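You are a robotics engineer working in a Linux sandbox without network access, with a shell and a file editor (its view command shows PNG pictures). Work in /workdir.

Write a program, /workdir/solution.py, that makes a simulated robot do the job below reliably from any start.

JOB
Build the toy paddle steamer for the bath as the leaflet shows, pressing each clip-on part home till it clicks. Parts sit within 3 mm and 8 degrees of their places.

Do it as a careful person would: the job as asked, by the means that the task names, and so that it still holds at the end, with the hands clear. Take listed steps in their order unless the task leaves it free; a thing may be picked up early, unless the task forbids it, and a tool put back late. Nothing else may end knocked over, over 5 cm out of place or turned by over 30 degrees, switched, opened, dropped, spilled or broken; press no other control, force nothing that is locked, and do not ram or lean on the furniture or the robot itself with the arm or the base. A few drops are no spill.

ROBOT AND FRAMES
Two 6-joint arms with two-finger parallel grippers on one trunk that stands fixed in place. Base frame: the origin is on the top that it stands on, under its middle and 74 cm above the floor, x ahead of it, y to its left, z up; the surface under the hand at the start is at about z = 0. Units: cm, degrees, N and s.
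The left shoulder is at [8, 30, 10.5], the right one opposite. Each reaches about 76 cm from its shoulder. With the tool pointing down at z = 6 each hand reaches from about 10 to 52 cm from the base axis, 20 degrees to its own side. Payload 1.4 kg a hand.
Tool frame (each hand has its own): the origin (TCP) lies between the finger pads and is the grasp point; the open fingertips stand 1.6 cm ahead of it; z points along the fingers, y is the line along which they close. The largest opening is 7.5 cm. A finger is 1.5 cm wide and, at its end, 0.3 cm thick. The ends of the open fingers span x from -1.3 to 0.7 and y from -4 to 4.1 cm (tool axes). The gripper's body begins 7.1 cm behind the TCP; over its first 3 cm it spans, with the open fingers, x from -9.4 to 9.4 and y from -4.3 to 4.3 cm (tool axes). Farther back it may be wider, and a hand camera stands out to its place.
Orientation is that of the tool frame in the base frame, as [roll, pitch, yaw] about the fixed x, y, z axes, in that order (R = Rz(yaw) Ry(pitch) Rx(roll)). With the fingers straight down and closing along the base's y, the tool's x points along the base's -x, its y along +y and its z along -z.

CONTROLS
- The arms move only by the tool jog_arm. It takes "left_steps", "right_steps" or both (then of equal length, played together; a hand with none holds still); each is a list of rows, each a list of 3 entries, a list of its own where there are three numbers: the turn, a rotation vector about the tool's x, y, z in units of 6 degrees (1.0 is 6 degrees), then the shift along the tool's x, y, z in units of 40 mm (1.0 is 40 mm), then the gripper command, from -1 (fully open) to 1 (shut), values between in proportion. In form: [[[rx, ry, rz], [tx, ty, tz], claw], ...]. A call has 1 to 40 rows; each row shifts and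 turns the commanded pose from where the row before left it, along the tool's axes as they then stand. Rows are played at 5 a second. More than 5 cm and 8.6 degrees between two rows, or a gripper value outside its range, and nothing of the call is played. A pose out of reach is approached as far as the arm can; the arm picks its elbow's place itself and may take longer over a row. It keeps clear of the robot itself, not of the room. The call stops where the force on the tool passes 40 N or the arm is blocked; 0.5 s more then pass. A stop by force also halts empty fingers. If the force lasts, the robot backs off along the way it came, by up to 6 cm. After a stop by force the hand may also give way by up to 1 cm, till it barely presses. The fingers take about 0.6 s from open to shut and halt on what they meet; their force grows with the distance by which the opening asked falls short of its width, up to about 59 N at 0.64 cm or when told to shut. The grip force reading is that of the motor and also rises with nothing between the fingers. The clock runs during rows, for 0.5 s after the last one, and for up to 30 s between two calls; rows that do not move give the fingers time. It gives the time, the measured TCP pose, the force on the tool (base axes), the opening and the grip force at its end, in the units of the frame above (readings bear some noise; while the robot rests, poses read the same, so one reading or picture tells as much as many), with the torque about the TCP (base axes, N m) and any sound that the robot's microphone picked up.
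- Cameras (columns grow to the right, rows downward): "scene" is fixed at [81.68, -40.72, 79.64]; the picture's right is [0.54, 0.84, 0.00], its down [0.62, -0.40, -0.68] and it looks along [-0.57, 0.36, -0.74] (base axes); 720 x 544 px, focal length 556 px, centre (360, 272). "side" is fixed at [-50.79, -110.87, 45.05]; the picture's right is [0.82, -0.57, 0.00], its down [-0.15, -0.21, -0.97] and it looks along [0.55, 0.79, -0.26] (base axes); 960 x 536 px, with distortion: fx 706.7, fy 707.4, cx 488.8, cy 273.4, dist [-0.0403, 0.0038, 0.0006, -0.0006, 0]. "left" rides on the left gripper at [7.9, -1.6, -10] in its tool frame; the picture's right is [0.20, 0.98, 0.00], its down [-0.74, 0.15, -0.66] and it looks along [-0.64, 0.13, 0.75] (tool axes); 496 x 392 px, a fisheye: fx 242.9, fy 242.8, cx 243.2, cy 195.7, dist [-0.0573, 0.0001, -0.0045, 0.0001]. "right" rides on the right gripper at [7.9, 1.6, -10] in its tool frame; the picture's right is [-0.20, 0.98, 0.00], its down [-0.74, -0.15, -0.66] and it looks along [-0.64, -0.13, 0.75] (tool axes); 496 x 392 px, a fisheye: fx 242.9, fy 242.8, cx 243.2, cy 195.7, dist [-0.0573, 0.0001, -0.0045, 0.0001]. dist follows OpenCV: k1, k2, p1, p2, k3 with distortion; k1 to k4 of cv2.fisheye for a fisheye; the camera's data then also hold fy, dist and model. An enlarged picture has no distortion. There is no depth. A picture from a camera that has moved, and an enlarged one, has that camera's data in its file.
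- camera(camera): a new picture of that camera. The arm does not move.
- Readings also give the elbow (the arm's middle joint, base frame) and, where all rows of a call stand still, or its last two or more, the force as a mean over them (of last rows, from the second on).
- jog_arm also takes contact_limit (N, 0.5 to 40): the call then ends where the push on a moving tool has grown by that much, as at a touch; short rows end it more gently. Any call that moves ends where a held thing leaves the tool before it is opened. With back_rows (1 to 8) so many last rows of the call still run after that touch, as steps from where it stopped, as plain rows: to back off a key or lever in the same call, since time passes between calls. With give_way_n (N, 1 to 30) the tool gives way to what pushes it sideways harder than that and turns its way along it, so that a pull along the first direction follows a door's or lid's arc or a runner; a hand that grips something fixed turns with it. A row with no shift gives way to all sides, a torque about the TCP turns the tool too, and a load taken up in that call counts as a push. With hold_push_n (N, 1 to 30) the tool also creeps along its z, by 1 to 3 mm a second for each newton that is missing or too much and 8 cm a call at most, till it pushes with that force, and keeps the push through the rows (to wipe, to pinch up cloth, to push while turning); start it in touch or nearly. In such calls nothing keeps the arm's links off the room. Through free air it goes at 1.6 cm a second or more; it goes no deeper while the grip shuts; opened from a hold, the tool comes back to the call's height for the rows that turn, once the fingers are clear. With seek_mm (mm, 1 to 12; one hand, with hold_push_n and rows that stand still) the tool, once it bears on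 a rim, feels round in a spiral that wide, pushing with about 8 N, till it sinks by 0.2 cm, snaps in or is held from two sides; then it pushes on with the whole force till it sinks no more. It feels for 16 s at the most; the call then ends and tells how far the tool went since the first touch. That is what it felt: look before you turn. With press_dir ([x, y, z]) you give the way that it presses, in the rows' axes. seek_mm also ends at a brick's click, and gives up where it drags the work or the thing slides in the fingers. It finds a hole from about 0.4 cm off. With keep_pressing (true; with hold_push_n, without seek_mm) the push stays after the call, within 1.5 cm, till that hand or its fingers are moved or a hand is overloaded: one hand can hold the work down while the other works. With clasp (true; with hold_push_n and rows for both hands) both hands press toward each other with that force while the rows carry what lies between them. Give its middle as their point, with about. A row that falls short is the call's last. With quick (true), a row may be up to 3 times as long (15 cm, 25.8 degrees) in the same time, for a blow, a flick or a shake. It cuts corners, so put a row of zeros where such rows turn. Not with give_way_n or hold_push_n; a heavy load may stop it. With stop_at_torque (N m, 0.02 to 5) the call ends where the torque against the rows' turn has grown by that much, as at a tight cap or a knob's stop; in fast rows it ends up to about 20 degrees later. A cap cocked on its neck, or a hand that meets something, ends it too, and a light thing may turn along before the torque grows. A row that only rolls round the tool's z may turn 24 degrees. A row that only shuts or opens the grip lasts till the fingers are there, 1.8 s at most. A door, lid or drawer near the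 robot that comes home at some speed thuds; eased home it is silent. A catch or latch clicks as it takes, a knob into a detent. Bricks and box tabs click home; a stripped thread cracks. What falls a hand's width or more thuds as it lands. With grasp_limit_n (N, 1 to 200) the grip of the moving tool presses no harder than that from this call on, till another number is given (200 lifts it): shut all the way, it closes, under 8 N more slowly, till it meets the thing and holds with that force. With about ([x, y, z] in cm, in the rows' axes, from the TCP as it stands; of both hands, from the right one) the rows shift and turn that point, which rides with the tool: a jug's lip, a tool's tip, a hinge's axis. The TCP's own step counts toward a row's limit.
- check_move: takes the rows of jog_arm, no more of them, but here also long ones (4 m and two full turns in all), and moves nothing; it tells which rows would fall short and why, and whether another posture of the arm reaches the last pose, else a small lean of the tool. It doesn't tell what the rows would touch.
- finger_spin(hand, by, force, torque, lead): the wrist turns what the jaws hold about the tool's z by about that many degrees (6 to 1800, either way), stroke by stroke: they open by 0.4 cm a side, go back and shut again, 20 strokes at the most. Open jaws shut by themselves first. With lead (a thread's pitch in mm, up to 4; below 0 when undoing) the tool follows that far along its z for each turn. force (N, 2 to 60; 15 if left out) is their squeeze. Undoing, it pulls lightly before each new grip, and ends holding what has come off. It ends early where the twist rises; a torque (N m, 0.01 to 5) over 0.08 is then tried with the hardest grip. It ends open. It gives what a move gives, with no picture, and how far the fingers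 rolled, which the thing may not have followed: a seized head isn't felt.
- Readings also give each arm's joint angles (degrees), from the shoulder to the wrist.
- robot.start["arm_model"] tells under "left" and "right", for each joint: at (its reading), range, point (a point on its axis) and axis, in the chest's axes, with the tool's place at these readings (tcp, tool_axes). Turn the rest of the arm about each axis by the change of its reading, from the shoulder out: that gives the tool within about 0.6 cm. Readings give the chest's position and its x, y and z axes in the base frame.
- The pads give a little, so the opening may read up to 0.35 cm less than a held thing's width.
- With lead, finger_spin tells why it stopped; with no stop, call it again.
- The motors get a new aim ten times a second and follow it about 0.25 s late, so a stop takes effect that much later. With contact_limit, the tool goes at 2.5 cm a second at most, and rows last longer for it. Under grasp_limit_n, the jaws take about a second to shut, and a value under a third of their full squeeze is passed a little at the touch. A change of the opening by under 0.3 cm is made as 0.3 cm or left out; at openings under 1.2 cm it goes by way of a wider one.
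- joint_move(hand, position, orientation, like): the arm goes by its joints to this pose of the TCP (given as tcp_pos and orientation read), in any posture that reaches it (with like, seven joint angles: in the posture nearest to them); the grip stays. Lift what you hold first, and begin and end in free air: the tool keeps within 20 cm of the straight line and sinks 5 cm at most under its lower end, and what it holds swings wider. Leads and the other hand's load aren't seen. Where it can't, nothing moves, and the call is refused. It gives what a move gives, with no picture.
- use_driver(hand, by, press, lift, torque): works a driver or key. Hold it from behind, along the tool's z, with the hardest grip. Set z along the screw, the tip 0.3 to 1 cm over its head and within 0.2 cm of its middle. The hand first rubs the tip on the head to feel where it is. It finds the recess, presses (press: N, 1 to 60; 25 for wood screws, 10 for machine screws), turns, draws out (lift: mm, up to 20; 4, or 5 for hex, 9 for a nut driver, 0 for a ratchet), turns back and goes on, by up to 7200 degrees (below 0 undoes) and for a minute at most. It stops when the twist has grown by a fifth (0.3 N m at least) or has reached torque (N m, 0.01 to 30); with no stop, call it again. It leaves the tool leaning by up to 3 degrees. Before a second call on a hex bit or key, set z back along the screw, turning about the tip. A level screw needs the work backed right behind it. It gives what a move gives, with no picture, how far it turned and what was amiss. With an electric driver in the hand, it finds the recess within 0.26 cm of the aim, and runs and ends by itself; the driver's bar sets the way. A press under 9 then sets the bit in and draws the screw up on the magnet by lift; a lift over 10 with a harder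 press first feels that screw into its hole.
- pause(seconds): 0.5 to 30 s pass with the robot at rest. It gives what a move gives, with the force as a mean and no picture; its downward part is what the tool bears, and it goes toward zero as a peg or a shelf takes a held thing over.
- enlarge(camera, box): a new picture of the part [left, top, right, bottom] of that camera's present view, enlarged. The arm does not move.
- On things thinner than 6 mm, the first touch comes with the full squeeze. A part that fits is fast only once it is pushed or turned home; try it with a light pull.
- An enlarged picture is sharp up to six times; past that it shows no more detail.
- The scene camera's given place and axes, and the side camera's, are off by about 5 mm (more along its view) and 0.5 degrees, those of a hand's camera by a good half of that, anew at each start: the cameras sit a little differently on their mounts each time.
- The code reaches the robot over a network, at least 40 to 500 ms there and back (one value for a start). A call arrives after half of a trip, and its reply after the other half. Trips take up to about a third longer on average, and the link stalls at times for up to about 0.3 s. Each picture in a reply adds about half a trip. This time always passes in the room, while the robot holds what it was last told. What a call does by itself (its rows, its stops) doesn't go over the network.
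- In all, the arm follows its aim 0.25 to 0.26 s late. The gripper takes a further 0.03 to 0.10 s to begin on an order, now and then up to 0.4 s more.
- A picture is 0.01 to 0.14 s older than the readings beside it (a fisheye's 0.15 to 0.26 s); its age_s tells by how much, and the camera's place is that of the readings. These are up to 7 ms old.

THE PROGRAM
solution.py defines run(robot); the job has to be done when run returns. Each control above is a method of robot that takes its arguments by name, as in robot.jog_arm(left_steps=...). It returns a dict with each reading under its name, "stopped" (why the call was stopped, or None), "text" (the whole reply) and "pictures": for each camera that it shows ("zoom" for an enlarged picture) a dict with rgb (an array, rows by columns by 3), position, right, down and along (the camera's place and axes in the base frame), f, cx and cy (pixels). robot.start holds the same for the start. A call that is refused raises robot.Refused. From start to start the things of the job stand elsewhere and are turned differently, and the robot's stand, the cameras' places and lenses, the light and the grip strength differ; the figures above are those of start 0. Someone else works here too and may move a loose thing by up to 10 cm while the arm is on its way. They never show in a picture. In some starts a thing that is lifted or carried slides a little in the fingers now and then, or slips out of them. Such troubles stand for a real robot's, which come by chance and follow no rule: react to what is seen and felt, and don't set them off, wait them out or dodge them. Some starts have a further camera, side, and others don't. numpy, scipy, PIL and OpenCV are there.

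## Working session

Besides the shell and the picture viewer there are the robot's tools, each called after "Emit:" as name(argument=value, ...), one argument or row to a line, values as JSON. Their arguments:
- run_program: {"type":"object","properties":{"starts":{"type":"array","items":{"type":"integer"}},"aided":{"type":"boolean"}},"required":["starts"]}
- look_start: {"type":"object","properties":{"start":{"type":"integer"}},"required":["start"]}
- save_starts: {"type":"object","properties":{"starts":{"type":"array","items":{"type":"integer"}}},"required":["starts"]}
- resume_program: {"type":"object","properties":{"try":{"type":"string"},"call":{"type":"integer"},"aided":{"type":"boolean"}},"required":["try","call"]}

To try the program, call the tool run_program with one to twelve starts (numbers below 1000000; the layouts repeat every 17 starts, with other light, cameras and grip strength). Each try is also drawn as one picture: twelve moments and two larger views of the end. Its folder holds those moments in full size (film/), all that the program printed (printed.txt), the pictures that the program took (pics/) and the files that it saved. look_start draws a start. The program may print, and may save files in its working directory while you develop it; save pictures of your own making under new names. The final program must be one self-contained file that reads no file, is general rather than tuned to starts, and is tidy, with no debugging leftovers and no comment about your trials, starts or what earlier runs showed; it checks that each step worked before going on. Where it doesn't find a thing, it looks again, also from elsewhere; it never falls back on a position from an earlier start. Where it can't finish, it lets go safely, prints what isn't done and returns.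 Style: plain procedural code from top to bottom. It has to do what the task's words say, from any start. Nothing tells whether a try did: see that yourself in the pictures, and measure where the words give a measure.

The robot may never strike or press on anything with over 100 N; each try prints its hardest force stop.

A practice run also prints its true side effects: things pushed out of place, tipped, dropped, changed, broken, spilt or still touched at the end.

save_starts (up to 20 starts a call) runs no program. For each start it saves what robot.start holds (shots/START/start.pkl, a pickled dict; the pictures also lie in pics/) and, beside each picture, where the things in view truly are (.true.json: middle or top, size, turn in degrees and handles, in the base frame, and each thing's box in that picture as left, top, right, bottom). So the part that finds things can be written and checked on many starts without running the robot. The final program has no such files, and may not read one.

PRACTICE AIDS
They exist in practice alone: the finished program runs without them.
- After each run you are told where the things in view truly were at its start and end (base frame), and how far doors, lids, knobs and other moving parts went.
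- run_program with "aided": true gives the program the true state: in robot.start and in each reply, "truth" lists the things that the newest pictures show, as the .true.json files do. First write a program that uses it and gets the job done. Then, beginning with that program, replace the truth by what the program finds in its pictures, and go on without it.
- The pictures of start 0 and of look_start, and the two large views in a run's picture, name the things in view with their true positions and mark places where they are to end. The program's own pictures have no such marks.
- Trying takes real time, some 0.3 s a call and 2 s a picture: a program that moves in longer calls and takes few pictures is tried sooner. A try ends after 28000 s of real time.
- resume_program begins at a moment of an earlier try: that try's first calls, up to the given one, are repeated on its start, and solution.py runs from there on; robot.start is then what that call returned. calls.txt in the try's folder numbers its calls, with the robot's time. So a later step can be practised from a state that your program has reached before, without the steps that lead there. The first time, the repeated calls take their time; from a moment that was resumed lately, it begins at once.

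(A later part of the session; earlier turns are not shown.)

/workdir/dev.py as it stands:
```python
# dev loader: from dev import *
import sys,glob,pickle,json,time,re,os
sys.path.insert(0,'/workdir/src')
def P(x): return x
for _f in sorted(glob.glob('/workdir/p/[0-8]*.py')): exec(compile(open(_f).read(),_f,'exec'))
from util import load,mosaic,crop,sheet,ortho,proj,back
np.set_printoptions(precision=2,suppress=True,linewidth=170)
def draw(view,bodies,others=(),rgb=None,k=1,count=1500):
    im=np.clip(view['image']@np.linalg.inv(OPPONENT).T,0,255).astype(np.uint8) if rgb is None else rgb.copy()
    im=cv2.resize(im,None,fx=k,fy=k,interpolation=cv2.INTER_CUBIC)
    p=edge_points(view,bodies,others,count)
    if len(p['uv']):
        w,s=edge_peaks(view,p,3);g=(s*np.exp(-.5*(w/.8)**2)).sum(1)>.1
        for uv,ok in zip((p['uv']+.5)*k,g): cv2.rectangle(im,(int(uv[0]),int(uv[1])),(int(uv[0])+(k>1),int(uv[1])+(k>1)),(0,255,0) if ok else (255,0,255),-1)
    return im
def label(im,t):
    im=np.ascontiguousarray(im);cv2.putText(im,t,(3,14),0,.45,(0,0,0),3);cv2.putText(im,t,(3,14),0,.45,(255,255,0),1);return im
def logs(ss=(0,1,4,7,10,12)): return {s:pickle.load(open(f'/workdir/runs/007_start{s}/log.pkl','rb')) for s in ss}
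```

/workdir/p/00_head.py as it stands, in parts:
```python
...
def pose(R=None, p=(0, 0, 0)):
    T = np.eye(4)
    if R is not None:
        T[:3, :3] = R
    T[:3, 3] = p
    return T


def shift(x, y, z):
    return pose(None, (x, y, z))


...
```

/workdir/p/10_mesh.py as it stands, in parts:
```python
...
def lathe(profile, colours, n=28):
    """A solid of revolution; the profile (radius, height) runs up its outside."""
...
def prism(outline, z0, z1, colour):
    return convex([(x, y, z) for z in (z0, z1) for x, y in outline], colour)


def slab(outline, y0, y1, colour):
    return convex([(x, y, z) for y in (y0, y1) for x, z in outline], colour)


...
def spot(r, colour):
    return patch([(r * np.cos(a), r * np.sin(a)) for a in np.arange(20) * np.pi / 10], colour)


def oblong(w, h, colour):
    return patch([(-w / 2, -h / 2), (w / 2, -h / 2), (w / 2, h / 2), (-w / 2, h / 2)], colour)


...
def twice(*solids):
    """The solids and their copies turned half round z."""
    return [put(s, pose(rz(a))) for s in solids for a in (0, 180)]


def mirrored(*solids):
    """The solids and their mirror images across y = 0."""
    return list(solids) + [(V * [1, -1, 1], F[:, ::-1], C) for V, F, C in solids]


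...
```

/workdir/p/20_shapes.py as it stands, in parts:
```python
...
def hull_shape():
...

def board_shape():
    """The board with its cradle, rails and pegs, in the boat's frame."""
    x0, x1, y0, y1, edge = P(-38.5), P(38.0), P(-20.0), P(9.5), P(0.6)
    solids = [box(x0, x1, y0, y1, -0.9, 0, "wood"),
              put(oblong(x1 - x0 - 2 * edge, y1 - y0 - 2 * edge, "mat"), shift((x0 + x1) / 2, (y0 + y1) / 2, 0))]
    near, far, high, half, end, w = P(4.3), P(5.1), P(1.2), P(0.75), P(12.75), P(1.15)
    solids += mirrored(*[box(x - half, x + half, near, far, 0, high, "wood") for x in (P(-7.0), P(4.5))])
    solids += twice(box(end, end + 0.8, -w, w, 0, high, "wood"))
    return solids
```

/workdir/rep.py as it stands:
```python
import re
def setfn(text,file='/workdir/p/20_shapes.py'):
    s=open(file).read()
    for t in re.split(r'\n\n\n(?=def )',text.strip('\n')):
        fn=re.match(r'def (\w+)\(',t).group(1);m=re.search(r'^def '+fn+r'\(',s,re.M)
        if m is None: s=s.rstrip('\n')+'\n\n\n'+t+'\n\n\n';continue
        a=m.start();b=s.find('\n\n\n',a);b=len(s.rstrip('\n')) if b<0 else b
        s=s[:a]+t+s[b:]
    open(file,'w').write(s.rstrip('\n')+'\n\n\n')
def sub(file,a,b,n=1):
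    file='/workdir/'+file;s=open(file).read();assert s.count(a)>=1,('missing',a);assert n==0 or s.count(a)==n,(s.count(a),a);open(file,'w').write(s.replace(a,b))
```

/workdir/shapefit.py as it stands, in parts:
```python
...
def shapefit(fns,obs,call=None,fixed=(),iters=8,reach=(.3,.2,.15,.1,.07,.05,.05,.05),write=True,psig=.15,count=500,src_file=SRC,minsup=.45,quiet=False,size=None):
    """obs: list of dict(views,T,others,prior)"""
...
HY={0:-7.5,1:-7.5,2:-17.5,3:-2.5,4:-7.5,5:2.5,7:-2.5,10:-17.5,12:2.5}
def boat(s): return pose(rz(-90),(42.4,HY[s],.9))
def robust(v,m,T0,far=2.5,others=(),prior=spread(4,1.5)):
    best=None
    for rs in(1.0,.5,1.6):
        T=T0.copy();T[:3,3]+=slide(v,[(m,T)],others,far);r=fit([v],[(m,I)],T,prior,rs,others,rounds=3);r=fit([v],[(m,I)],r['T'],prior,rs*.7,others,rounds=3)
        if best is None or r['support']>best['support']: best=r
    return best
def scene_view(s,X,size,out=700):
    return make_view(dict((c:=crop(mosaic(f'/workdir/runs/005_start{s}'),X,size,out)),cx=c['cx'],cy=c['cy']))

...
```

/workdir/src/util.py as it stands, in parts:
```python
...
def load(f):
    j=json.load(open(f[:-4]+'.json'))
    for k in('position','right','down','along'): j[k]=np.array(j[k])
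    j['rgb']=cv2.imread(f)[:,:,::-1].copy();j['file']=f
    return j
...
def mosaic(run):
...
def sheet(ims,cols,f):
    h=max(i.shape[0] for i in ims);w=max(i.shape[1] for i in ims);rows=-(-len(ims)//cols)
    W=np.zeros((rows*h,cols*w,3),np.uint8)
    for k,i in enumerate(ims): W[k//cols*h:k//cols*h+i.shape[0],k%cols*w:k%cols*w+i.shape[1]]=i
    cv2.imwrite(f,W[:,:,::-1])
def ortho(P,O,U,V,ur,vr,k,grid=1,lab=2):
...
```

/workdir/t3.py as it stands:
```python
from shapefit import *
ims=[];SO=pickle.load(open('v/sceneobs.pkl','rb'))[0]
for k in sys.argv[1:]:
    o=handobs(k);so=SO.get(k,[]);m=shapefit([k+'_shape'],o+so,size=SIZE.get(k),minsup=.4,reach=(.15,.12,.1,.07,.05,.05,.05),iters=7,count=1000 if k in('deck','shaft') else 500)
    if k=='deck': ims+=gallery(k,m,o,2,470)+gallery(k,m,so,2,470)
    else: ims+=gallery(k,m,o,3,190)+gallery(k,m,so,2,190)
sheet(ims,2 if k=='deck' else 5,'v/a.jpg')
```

View /workdir/v/a.jpg

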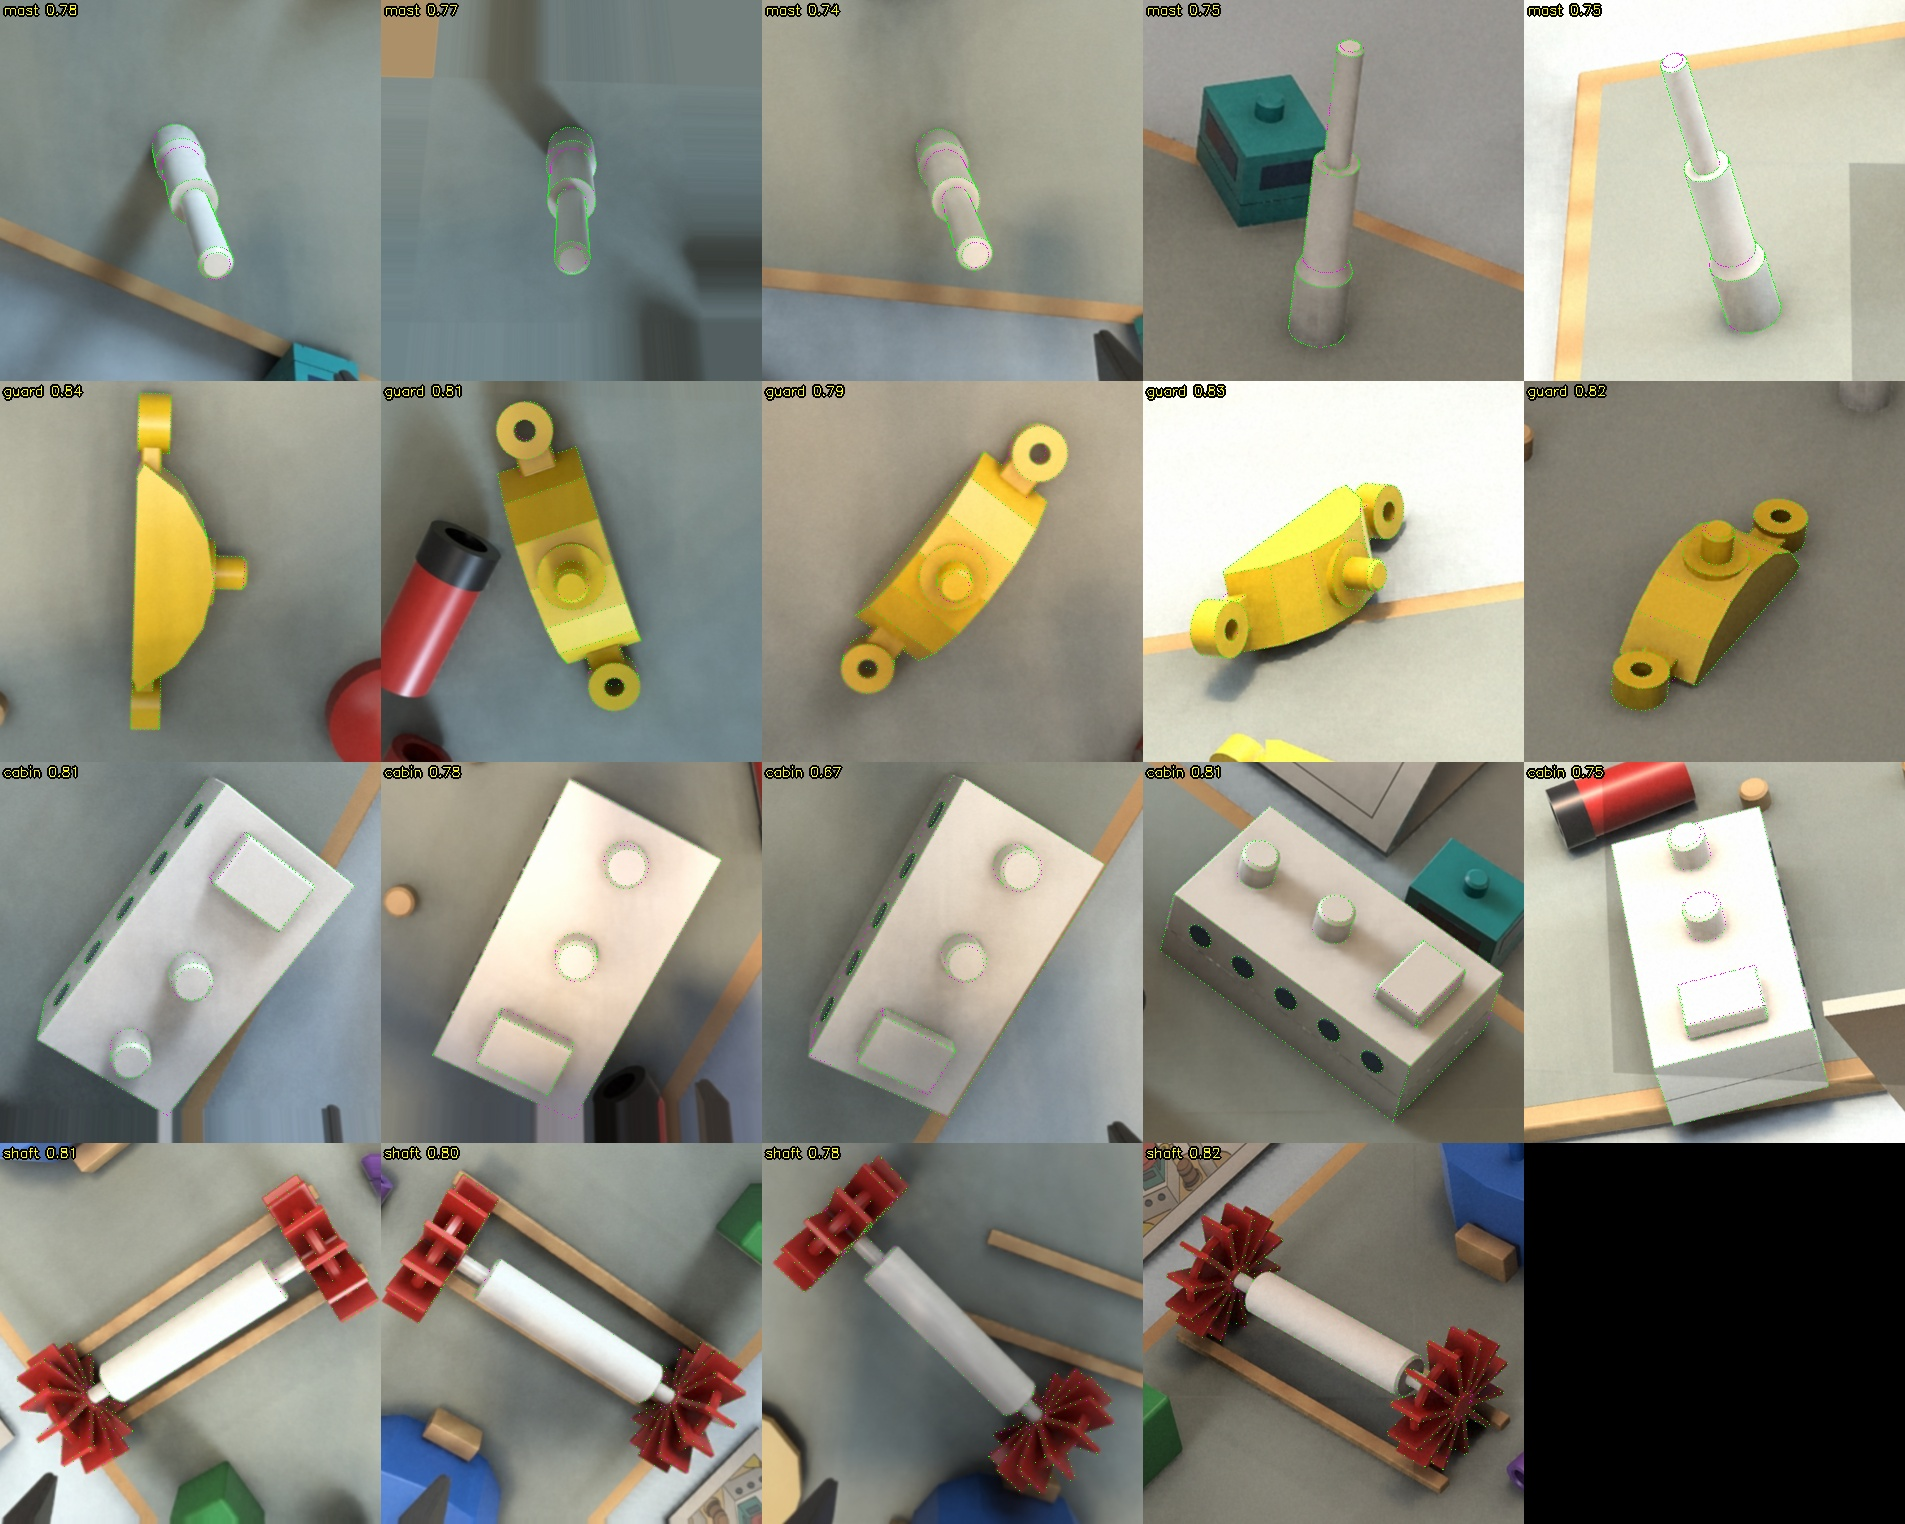

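```bash
cd /workdir; cat > t7.py <<'E'
from shapefit import *
SO,cams=pickle.load(open('v/sceneobs.pkl','rb'));ims=[]
for s in (2,3,7):
    P_=mosaic(f'/workdir/runs/005_start{s}');v=scene_view(s,(42.4,HY[s],3),28,1100);r=robust(v,SHAPES['hull'],boat(s));C=inv(r['T'])@v['T']
    P_=dict(P_,position=C[:3,3],right=C[:3,0],down=C[:3,1],along=C[:3,2])
    ims.append(ortho(P_,(0,0,0),(-1,0,0),(0,-1,0),(-42,42),(-13,23),22,grid=2,lab=4))
sheet(ims,1,'v/a.jpg')
E
python t7.py
```

```text
(no output)
```

View /workdir/v/a.jpg

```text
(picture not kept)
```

```bash
cd /workdir; python - <<'E'
from rep import *
setfn('''
def board_shape():
    """The board with its cradle, rails and pegs, in the boat's frame."""
    x0, x1, y0, y1, edge = P(-39.5), P(38.5), P(-21.0), P(8.9), P(0.7)
    solids = [box(x0, x1, y0, y1, -0.9, 0, "wood"),
              put(oblong(x1 - x0 - 2 * edge, y1 - y0 - 2 * edge, "mat"), shift((x0 + x1) / 2, (y0 + y1) / 2, 0))]
    near, far, high, half, w = P(4.35), P(5.2), P(1.2), P(0.8), P(1.2)
    solids += mirrored(*[box(x - half, x + half, near, far, 0, high, "wood") for x in (P(-8.1), P(4.65))])
    solids += [box(x - 0.4, x + 0.4, -w, w, 0, high, "wood") for x in (P(-13.3), P(13.55))]
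    y0, y1, half, high = P(-5.6), P(7.5), P(0.25), P(0.5)
    solids += [box(x - half, x + half, y0, y1, 0, high, "wood") for x in (P(-22.8), P(-19.3))]
    pegs = ((P(-29.1), P(-17.0), P(0.42), P(0.6)), (P(-35.1), P(-17.0), P(0.42), P(0.6)), (P(-22.1), P(-16.0), P(0.3), P(0.6)),
            (P(-27.1), P(-9.4), P(0.3), P(0.8)), (P(-35.1), P(-9.4), P(0.28), P(0.8)), (P(-35.1), P(-2.0), P(0.2), P(0.7)),
            (P(25.1), P(-3.0), P(0.5), P(0.7)), (P(19.6), P(-3.0), P(0.5), P(0.7)), (33.0, -10.0, 0.28, 1.0))
    return solids + [pin(x, y, r, 0, high, "wood") for x, y, r, high in pegs]
''')
E
cat > t7.py <<'E'
from shapefit import *
SO,cams=pickle.load(open('v/sceneobs.pkl','rb'));obs=[]
for s in (2,3,4,7):
    v=scene_view(s,(42.4,HY[s],3),28,1100);v['T']=cams[s];T=robust(v,SHAPES['hull'],pose(rz(-90),(42.45,HY[s],.6)),1)['T'];vs=[]
    for u in(-30,-10,10,30):
        w=scene_view(s,(38,HY[s]+u,1),36,1100);w['T']=cams[s];vs.append(w)
    obs.append(dict(views=vs,T=T,score=1))
m=shapefit(['board_shape'],obs,call='board_shape()+hull_shape()',reach=(.3,.25,.2,.15,.1,.08,.06),iters=8,count=2500,minsup=.3,psig=.3)
for o in obs: print(o['T'][:3,3],o['sup'])
sheet([draw(obs[i]['views'][j],[(m,obs[i]['T'])],count=5000)[150:950] for i,j in((1,3),(0,0))],2,'v/a.jpg')
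E
python t7.py
```

```text
board_shape n 4 / 4 support [0.59 0.65 0.72]
  [0]-39.5>-39.645 [1]38.5>38.554 [2]-21>-21.055 [3]8.9>8.963 [4]0.7>0.735 [5]4.35>4.403 [6]5.2>5.220 [7]1.2>1.361 [8]0.8>0.778 [9]1.2>1.189 [10]-8.1>-8.086 [11]4.65>4.669 [12]-13.3>-13.383 [13]13.55>13.587 [14]-5.6>-5.622 [15]7.5>7.585 [16]0.25>0.282 [17]0.5>0.378 [18]-22.8>-22.939 [19]-19.3>-19.349 [20]-29.1>-29.175 [21]-17>-17.085 [22]0.42>0.396 [23]0.6>0.485 [24]-35.1>-35.205 [25]-17>-17.085 [26]0.42>0.395 [27]0.6>0.481 [28]-22.1>-22.143 [29]-16>-16.079 [30]0.3>0.294 [31]0.6>0.479 [32]-27.1>-27.171 [33]-9.4>-9.548 [34]0.3>0.293 [35]0.8>0.778 [36]-35.1>-35.203 [37]-9.4>-9.550 [38]0.28>0.254 [39]0.8>0.783 [40]-35.1>-35.195 [41]-2>-2.016 [42]0.2>0.191 [43]0.7>0.763 [44]25.1>25.056 [45]-3>-3.023 [46]0.5>0.494 [47]0.7>0.782 [48]19.6>19.527 [49]-3>-3.021 [50]0.5>0.496 [51]0.7>0.784
[ 42.13 -17.47   0.61] 0.6204979953969669
[42.77 -2.27  0.41] 0.7334363062557476
[42.71 -7.32  0.63] 0.5749430742306658
[42.6  -2.8   0.61] 0.675515733696328
```

View /workdir/v/a.jpg

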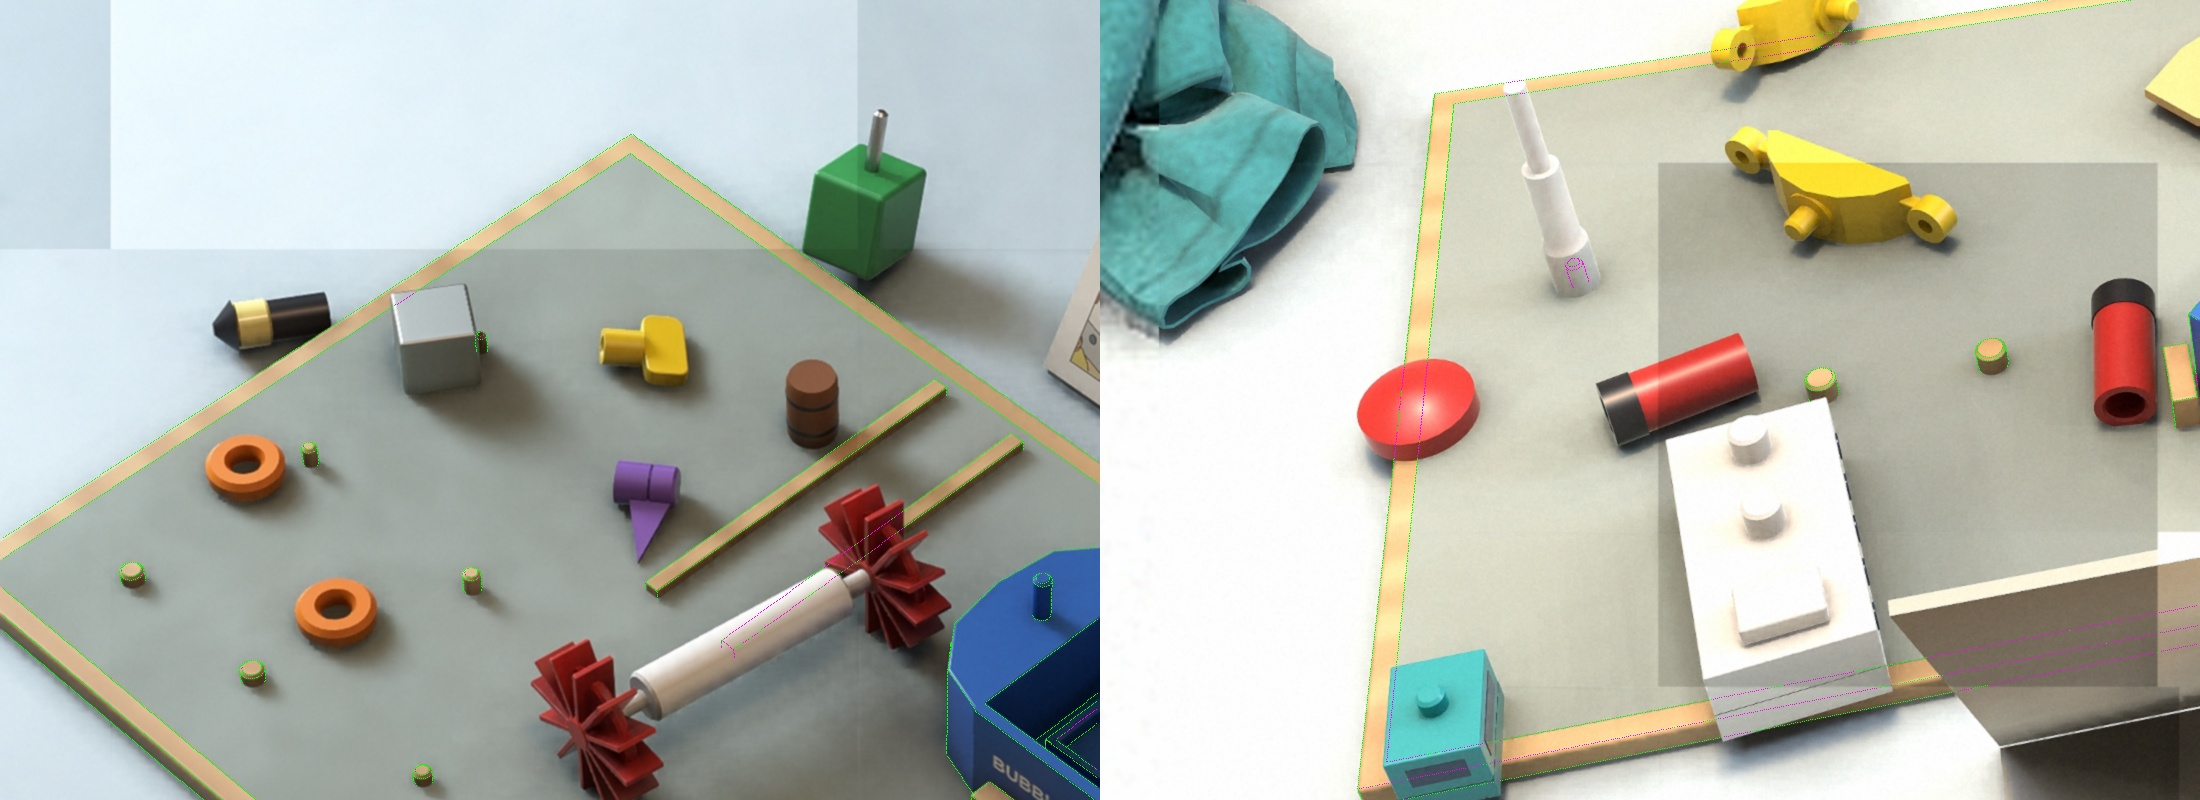

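```bash
cd /workdir; cp p/20_shapes.py v/20_shapes_1.py; grep -n "P(" p/20_shapes.py | sed -n '/lantern/,$p' | head -0; sed -n '/^def shaft_shape/,/^def board_shape/p' p/20_shapes.py | grep "P("
```

```text
    r, half, axle, inside, outside = P(0.85), P(3.741), P(0.296), P(4.806), P(6.18)
    disc, thick, blade, tip, hub = P(1.899), P(0.207), P(0.096), P(2.587), P(0.4)
    foot, pole, tip, step, top = P(0.743), P(0.59), P(0.341), P(5.499), P(9.181)
    return [lathe([(0, 1.5), (0.3, 1.5), (0.3, 0), (foot, 0), (foot, P(1.98)), (pole, P(2.356)), (pole, step),
    r, lamp, cap, low, high, top = P(0.68), P(0.781), P(0.888), P(2.076), P(3.196), P(3.907)
                   (P(0.182), top), (0, top)], ["black"] * 4 + ["cream"] * 2 + ["black"] * 3)]
    r, end, top, low, wide, taper = P(0.853), P(0.759), P(2.582), P(0.595), P(0.194), P(0.308)
    r, neck, top, half, thick, corner, hole = P(0.601), P(1.378), P(2.802), P(1.397), P(0.271), P(0.421), P(0.364)
    a, b, top, r, high, w = P(4.655), P(2.451), P(2.97), P(0.599), P(1.026), P(1.225)
    pitch, level, port = P(1.702), P(1.99), spot(P(0.428), "glass")
    return ([box(-a, a, -b, b, 0, top, "white"), box(P(2.268), P(3.936), -w, w, top, top + P(0.692), "white", 0.04),
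            + [pin(x, 0, r, top, top + high, "white", 0.1) for x in (P(-3.302), P(-0.302))]
    half, w, eye, r, hole, thick = P(2.783), P(1.15), P(3.897), P(0.748), P(0.289), P(0.78)
    arch = [(half, 0), (P(3.003), P(0.174)), (P(2.263), P(1.155)), (P(1.214), P(1.806)), (0, P(2.037))]
    seat, plate = P(0.894), P(2.08)
            lathe([(seat, 1.6), (seat, plate), (0, plate)], "yellow"), pin(0, 0, P(0.44), plate, P(2.971), "yellow")
                      box(half - 0.3, eye - 0.5, -0.5, 0.5, 0, P(0.567), "yellow"))
    a, b, top, level, high = P(1.287), P(1.685), P(2.375), P(1.587), P(0.814)
    return ([box(-a, a, -b, b, 0, top, "teal"), pin(0, 0, P(0.393), top, P(2.986), "teal"),
            + twice(put(oblong(P(1.596), high, "glass"), pose(rx(90), (0, -b - 0.01, level))),
                    put(oblong(P(2.401), high, "glass"), pose(rz(90) @ rx(90), (a + 0.01, 0, level)))))
    outer, inner, top, wide, high = P(1.297), P(0.519), P(0.783), P(0.18), P(0.196)
    lead = P(0.155)
    r, eave = P(1.789), P(0.786)
    r, foot, inner, step, top, hole = P(1.14), P(1.044), P(0.835), P(0.488), P(1.494), P(0.407)
    r, top, hole, seam, edge = P(0.692), P(2.004), 0.46, P(1.15), P(0.099)
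                   (r, top - edge), (r - P(0.13), top), (0, top)], ["purple"] * 5 + ["none"] + ["purple"] * 3),
            slab([(0.1 - r, P(0.499)), (0.1 - r, P(1.902)), (P(-2.98), P(1.174))], -0.04, 0.04, "purple")]
```

```bash
cd /workdir; cat > p/20_shapes.py <<'E'
# ---------------------------------------------------------------- the shapes, each with its foot at z = 0

STERN = [(-12.8, 0), (-12.51, 2.19), (-11.3, 3.71), (-9.53, 4.3)]
BOW = [(13.09, 0), (11.5, 1.89), (9.0, 3.49), (6.11, 4.3)]


def both_sides(outline):
    return outline + [(x, -y) for x, y in outline if y]


def socket(x, a, b):
    ends, sides = box(a, a + 0.22, -b - 0.22, b + 0.22, 0.4, 1.12, "blue"), box(-a, a, b, b + 0.22, 0.4, 1.12, "blue")
    return [put(s, shift(x, 0, 0)) for s in twice(ends, sides)]


def hull_shape():
    top, aft, fore, beam, inner, slot, half = 3.96, STERN[-1][0], BOW[-1][0], 4.31, 3.9, -0.5, 0.36
    solids = [prism(both_sides(end), 0, top, "blue") for end in (STERN, BOW)]
    solids += [box(aft, fore, -inner, inner, 0, 0.4, "blue")]
    solids += mirrored(box(slot - half, slot + half, inner, beam, 0, 2.75, "blue"), *[
        slab([(end, 0), (slot + s * half, 0), (slot + s * half, top - 0.35), (slot + s * 0.55, top), (end, top)],
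             inner, beam, "blue") for end, s in ((aft, -1), (fore, 1))])
    solids += [pin(x, 0, 0.29, top, top + 1.59, "blue") for x in (-10.9, 9.5)]
    return solids + socket(-6.9, 1.755, 1.555) + socket(3.5, 1.45, 1.45)


def deck_shape():
    top = 0.4
    solids = [prism(both_sides(STERN + BOW), 0, top, "tan")]
    for x in (-4.4, 3.4):
        solids += mirrored(box(x - 0.79, x + 0.79, 4.2, 6.59, 0.04, top, "tan"),
                           pin(x, 5.5, 0.245, top, top + 0.69, "tan", 0.06))
    block = [(0.4 + i * (4.18 - u), j * (1.965 - v)) for i in (1, -1) for j in (1, -1)
             for u, v in ((0, 0.3), (0.03, 0.17), (0.1, 0.08), (0.18, 0.03), (0.3, 0))]
    solids += [prism(block, top, 1.56, "tan"),
               put(lathe([(1.17, top), (1.17, 0.9), (1.0, 0.9), (1.0, top)], "tan"), shift(6.98, 0, 0))]
    return solids + [put(spot(r, "none"), shift(x, 0, top)) for x, r in ((-10.9, 0.34), (-6.9, 0.43), (9.5, 0.34))]


def motor_shape():
    return [box(-1.6, 1.6, -1.4, 1.4, 0, 3.2, "green", 0.09), pin(0, 0, 0.25, 3.2, 5.4, "steel", 0.12)]


def ballast_shape():
    return [box(-1.29, 1.29, -1.29, 1.29, 0, 2.385, "steel")]


def shaft_shape():
    """The paddle shaft lies along y, with its axis at z = 0."""
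    r, half, axle, inside, outside = 0.85, 3.74, 0.3, 4.8, 6.19
    tube = lathe([(axle, -inside), (axle, -half), (r - 0.08, -half), (r, 0.08 - half), (r, half - 0.08),
                  (r - 0.08, half), (axle, half), (axle, inside)], "white")
    disc = lathe([(0, inside), (0.4, inside), (0.4, 5.29), (1.9, 5.29), (1.9, 5.7), (0.4, 5.7), (0.4, outside),
                  (0, outside)], "red", 24)
    blades = [put(box(-2.59, 2.59, inside, outside, -0.1, 0.1, "red"), pose(ry(a))) for a in range(0, 180, 30)]
    return [put(tube, pose(rx(-90)))] + mirrored(put(disc, pose(rx(-90))), *blades)


def mast_shape():
    return [lathe([(0, 1.5), (0.3, 1.5), (0.3, 0), (0.745, 0), (0.745, 1.99), (0.595, 2.45), (0.595, 5.5), (0.345, 5.5),
                   (0.345, 9.11), (0.265, 9.19), (0, 9.19)], "white")]


def lantern_shape():
    return [lathe([(0, 1.4), (0.32, 1.4), (0.32, 0), (0.685, 0), (0.685, 2.08), (0.785, 2.08), (0.785, 3.2),
                   (0.89, 3.2), (0.18, 3.9), (0, 3.9)], ["black"] * 4 + ["cream"] * 2 + ["black"] * 3)]


def barrel_shape():
    half = [(0, 0), (0.76, 0), (0.83, 0.31), (0.85, 0.6), (0.85, 0.79)]
    return [lathe(half + [(r, 2.585 - z) for r, z in half[::-1]],
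                  ["brown"] * 3 + ["black", "brown", "black"] + ["brown"] * 3)]


def knob_shape():
    neck, top, corner = 1.38, 2.8, 0.42
    blade = [(i * (1.4 - corner + corner * np.cos(a)), z + j * corner * (np.sin(a) - 1))
             for i in (1, -1) for z, j in ((neck, -1), (top, 1)) for a in np.radians(np.arange(0, 91, 18))]
    return [lathe([(0, 1.2), (0.36, 1.2), (0.36, 0), (0.6, 0), (0.6, neck), (0, neck)], "yellow"),
            slab(blade, -0.275, 0.275, "yellow")]


def cabin_shape():
    a, b, top = 4.65, 2.45, 2.98
    return ([box(-a, a, -b, b, 0, top, "white"), box(2.26, 3.94, -1.23, 1.23, top, top + 0.7, "white", 0.04),
             put(oblong(2 * a - 0.8, 2 * b - 0.8, "none"), pose(rx(180)))]
            + [pin(x, 0, 0.6, top, 4.0, "white", 0.1) for x in (-3.3, -0.3)]
            + twice(*[put(spot(0.43, "glass"), pose(rx(90), (1.7 * k, -b - 0.03, 1.99))) for k in range(-2, 3)]))


def guard_shape():
    arch = [(2.78, 0), (3.0, 0.17), (2.26, 1.16), (1.21, 1.81), (0, 2.04)]
    eye = lathe([(0.29, 0), (0.75, 0), (0.75, 0.78), (0.29, 0.78), (0.29, 0)], "yellow")
    return [slab(arch + [(-x, z) for x, z in arch[:-1]], -1.15, 1.15, "yellow"),
            put(oblong(5.3, 1.9, "none"), pose(rx(180))),
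            lathe([(0.9, 1.6), (0.9, 2.08), (0, 2.08)], "yellow"), pin(0, 0, 0.44, 2.08, 2.98, "yellow")
            ] + twice(put(eye, shift(3.9, 0, 0)), box(2.5, 3.4, -0.45, 0.45, 0, 0.57, "yellow"))


def wheelhouse_shape():
    a, b, top = 1.29, 1.69, 2.38
    return ([box(-a, a, -b, b, 0, top, "teal"), pin(0, 0, 0.395, top, 2.99, "teal"),
             put(oblong(1.8, 2.6, "none"), pose(rx(180)))]
            + twice(put(oblong(1.6, 0.81, "glass"), pose(rx(90), (0, -b - 0.01, 1.59))),
                    put(oblong(2.4, 0.81, "glass"), pose(rz(90) @ rx(90), (a + 0.01, 0, 1.59)))))


def funnel_shape():
    return [lathe([(0.7, 0), (1.0, 0), (1.0, 3.6), (1.045, 3.6), (1.045, 4.6), (0.635, 4.6), (0.635, 3.6),
                   (0.635, 0.07), (0.7, 0)], ["red"] * 2 + ["black"] * 4 + ["red"] * 2)]


def ring_shape():
    return [lathe([(0.675, 0), (1.117, 0), (1.297, 0.196), (1.297, 0.589), (1.117, 0.785), (0.675, 0.785),
                   (0.52, 0.63), (0.52, 0.155), (0.675, 0)], "orange")]


def roof_shape():
    return [lathe([(0, 0.7), (0.45, 0.7), (0.45, 0), (1.79, 0), (1.79, 0.79), (1.07, 1.18), (0.45, 1.43), (0, 1.5)],
                  "red", 32)]


def basket_shape():
    return [lathe([(0.41, 0), (1.045, 0), (1.045, 0.49), (1.14, 0.49), (1.14, 1.495), (0.84, 1.495), (0.84, 0.49),
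                   (0.41, 0.49), (0.41, 0)], "black")]


def flag_shape():
    r = 0.695
    return [lathe([(0, 1.2), (0.4, 1.2), (0.4, 0.08), (0.46, 0), (r, 0), (r, 1.12), (r, 1.18), (r, 1.9), (0.565, 2.0),
                   (0, 2.0)], ["purple"] * 5 + ["none"] + ["purple"] * 3),
            slab([(-0.6, 0.5), (-0.6, 1.9), (-2.99, 1.18)], -0.04, 0.04, "purple")]


def board_shape():
    """The board with its cradle, rails and pegs, in the boat's frame."""
    solids = [box(-39.44, 38.45, -20.97, 8.93, -0.9, 0, "wood"), put(oblong(76.42, 28.43, "mat"), shift(-0.5, -6.02, 0))]
    solids += mirrored(*[box(x - 0.78, x + 0.78, 4.39, 5.2, 0, 1.36, "wood") for x in (-8.0, 4.7)])
    solids += [box(x - 0.4, x + 0.4, -1.19, 1.19, 0, 1.36, "wood") for x in (-13.28, 13.58)]
    solids += [box(x - 0.28, x + 0.28, -5.6, 7.55, 0, 0.38, "wood") for x in (-22.8, -19.2)]
    pegs = ((-29, -17, 0.4, 0.48), (-35, -17, 0.4, 0.48), (-22, -16, 0.3, 0.48), (-27, -9.5, 0.3, 0.78),
            (-35, -9.5, 0.25, 0.78), (-35, -2, 0.2, 0.78), (25, -3, 0.5, 0.78), (19.5, -3, 0.5, 0.78),
            (33, -10, 0.25, 0.78))
    return solids + [pin(x, y, r, 0, high, "wood") for x, y, r, high in pegs]


E
python - <<'E'
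from dev import *
L=logs((0,4));ims=[]
for s,h in((0,'left'),(4,'right')):
    es=[e for e in L[s] if e['tag']=='fingers' and e['hand']==h]
    for e in es[:3]:
        im=e['pic']['rgb'];im=(255*(im/255.)**.55).astype(np.uint8);ims.append(label(cv2.resize(im,None,fx=1.3,fy=1.3),h+' %.2f f=%d'%(e['r'][h+'_finger_gap'],e['pic']['f'])))
sheet(ims,3,'v/a.jpg')
E
```

```text
(no output)
```

View /workdir/v/a.jpg

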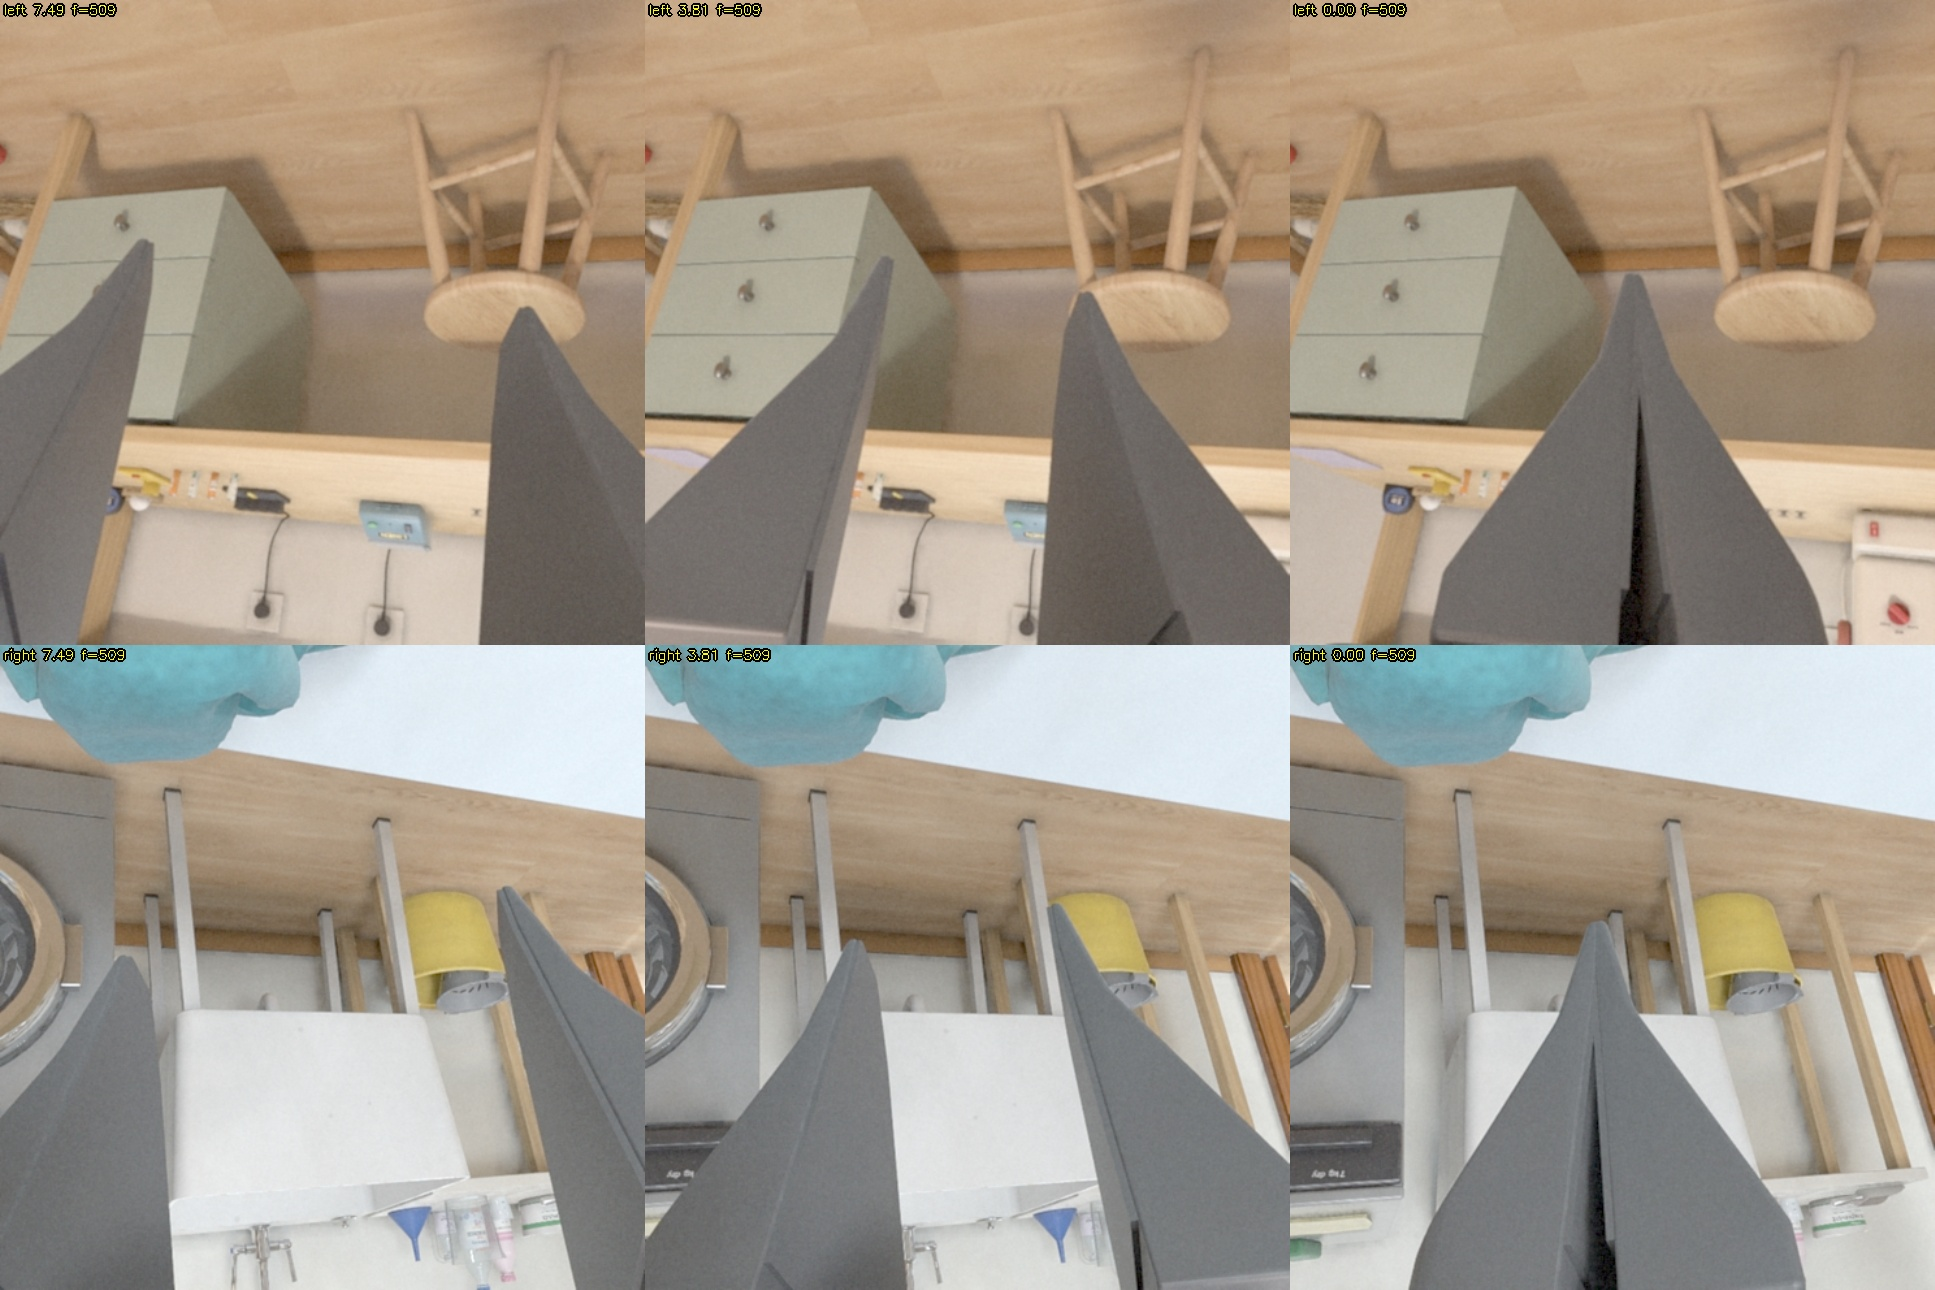

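```bash
cd /workdir; ls runs/006_start4 runs/006_start4/pics | head -60; cat runs/006_start4/calls.txt | cut -c1-200 | head -40; head -c 1500 runs/006_start4/printed.txt
```

```text
runs/006_start4:
calls.txt
film
film.png
pics
printed.txt
solution.py

runs/006_start4/pics:
000_left.json
000_left.png
000_right.json
000_right.png
000_scene.json
000_scene.png
000_side.json
000_side.png
004_zoom.json
004_zoom.png
005_zoom.json
005_zoom.png
006_zoom.json
006_zoom.png
010_zoom.json
010_zoom.png
011_zoom.json
011_zoom.png
012_zoom.json
012_zoom.png
016_zoom.json
016_zoom.png
017_zoom.json
017_zoom.png
018_zoom.json
018_zoom.png
021_zoom.json
021_zoom.png
022_zoom.json
022_zoom.png
023_zoom.json
023_zoom.png
027_zoom.json
027_zoom.png
028_zoom.json
028_zoom.png
029_zoom.json
029_zoom.png
030_zoom.json
030_zoom.png
031_zoom.json
031_zoom.png
032_zoom.json
032_zoom.png
033_zoom.json
033_zoom.png
034_zoom.json
034_zoom.png
035_left.json
035_left.png
1 1.8 s joint_move
2 2.9 s joint_move
3 4.3 s jog_arm
4 4.5 s enlarge
5 4.8 s enlarge
6 5.0 s enlarge
7 6.5 s joint_move
8 8.0 s jog_arm
9 8.1 s enlarge
10 8.4 s enlarge
11 8.6 s enlarge
12 10.1 s joint_move
13 12.0 s jog_arm
14 12.1 s enlarge
15 12.4 s enlarge
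16 12.7 s enlarge
17 14.2 s joint_move
18 15.6 s jog_arm
19 15.8 s enlarge
20 16.0 s enlarge
21 16.3 s enlarge
22 18.3 s joint_move
23 20.0 s jog_arm
24 20.1 s enlarge
25 20.4 s enlarge
26 20.6 s enlarge
27 20.9 s enlarge
28 21.1 s enlarge
29 21.4 s enlarge
30 21.6 s enlarge
31 21.9 s enlarge
32 22.1 s camera
[41.66, 29.9, 13.99] [-179.5, 19.2, -179.5] 7.49 [0.0, 10.3, 0.0, 89.7, 60.8, 89.6, 0.5]
[45.78, 34.3, 15.38] [160.5, 0.4, 90.3] 7.49 [0.0, 10.1, 0.0, 90.2, 60.3, 89.7, -89.5]
[41.73, 29.9, 14.01] [180.0, 19.7, 179.4] 0.0 [0.1, 10.1, 0.0, 90.0, 60.3, 89.8, -0.5]
[45.86, 34.33, 15.46] [160.4, 0.4, 90.5] 0.0 [0.0, 10.1, 0.0, 90.0, 60.3, 89.8, -89.4]
[45.98, 25.51, 15.69] [-160.0, -0.1, -90.7] 3.81 [0.0, 10.2, 0.0, 89.6, 60.3, 89.7, 89.3]
[0, 0, 496, 392] {'position': array([43.98, 17.76, 25.71]), 'right': array([-0.92, -0.19, -0.33]), 'down': array([-0.36,  0.74,  0.56]), 'along': array([ 0.14,  0.64, -0.75]), 'f': 115.6, 'cx': 247.8, 'cy': 247.8, 'age_s': 0.208, 'rgb': (496, 496, 3)}
[0, 0, 120, 120] {'position': array([43.98, 17.76, 25.7 ]), 'right': array([-0.92, -0.19, -0.33]), 'down': array([-0.36,  0.74,  0.56]), 'along': array([ 0.14,  0.64, -0.75]), 'f': 278.7, 'cx': 597.5, 'cy': 597.5, 'age_s': 0.206, 'rgb': (496, 496, 3)}
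[200, 150, 280, 230] {'position': array([43.98, 17.76, 25.7 ]), 'right': array([-0.92, -0.19, -0.33]), 'down': array([-0.36,  0.74,  0.56]), 'along': array([ 0.14,  0.64, -0.75]), 'f': 1470.0, 'cx': 268.0, 'cy': 284.2, 'age_s': 0.224, 'rgb': (496, 496, 3)}
[330, 20, 450, 120] {'position': array([43.98, 17.76, 25.7 ]), 'right': array([-0.92, -0.19, -0.33]), 'down': array([-0.36,  0.74,  0.56]), 'along': array([ 0.14,  0.64, -0.75]), 'f': 275.3, 'cx': -94.5, 'cy': 590.2, 'age_s': 0.208, 'rgb': (496, 496, 3)}
[100, 40, 400, 240] {'position': array([43.9
```

```bash
cd /workdir; python - <<'E'
from dev import *
ims=[]
for n in(4,5,6,10,11,12,16,17,18,21,22,23):
    p=load(f'runs/006_start4/pics/{n:03d}_zoom.png');im=(255*(p['rgb']/255.)**.7).astype(np.uint8);ims.append(label(cv2.resize(im,None,fx=600/im.shape[1],fy=600/im.shape[1])[:450],str(n)))
sheet(ims,3,'v/a.jpg')
E
```

```text
(no output)
```

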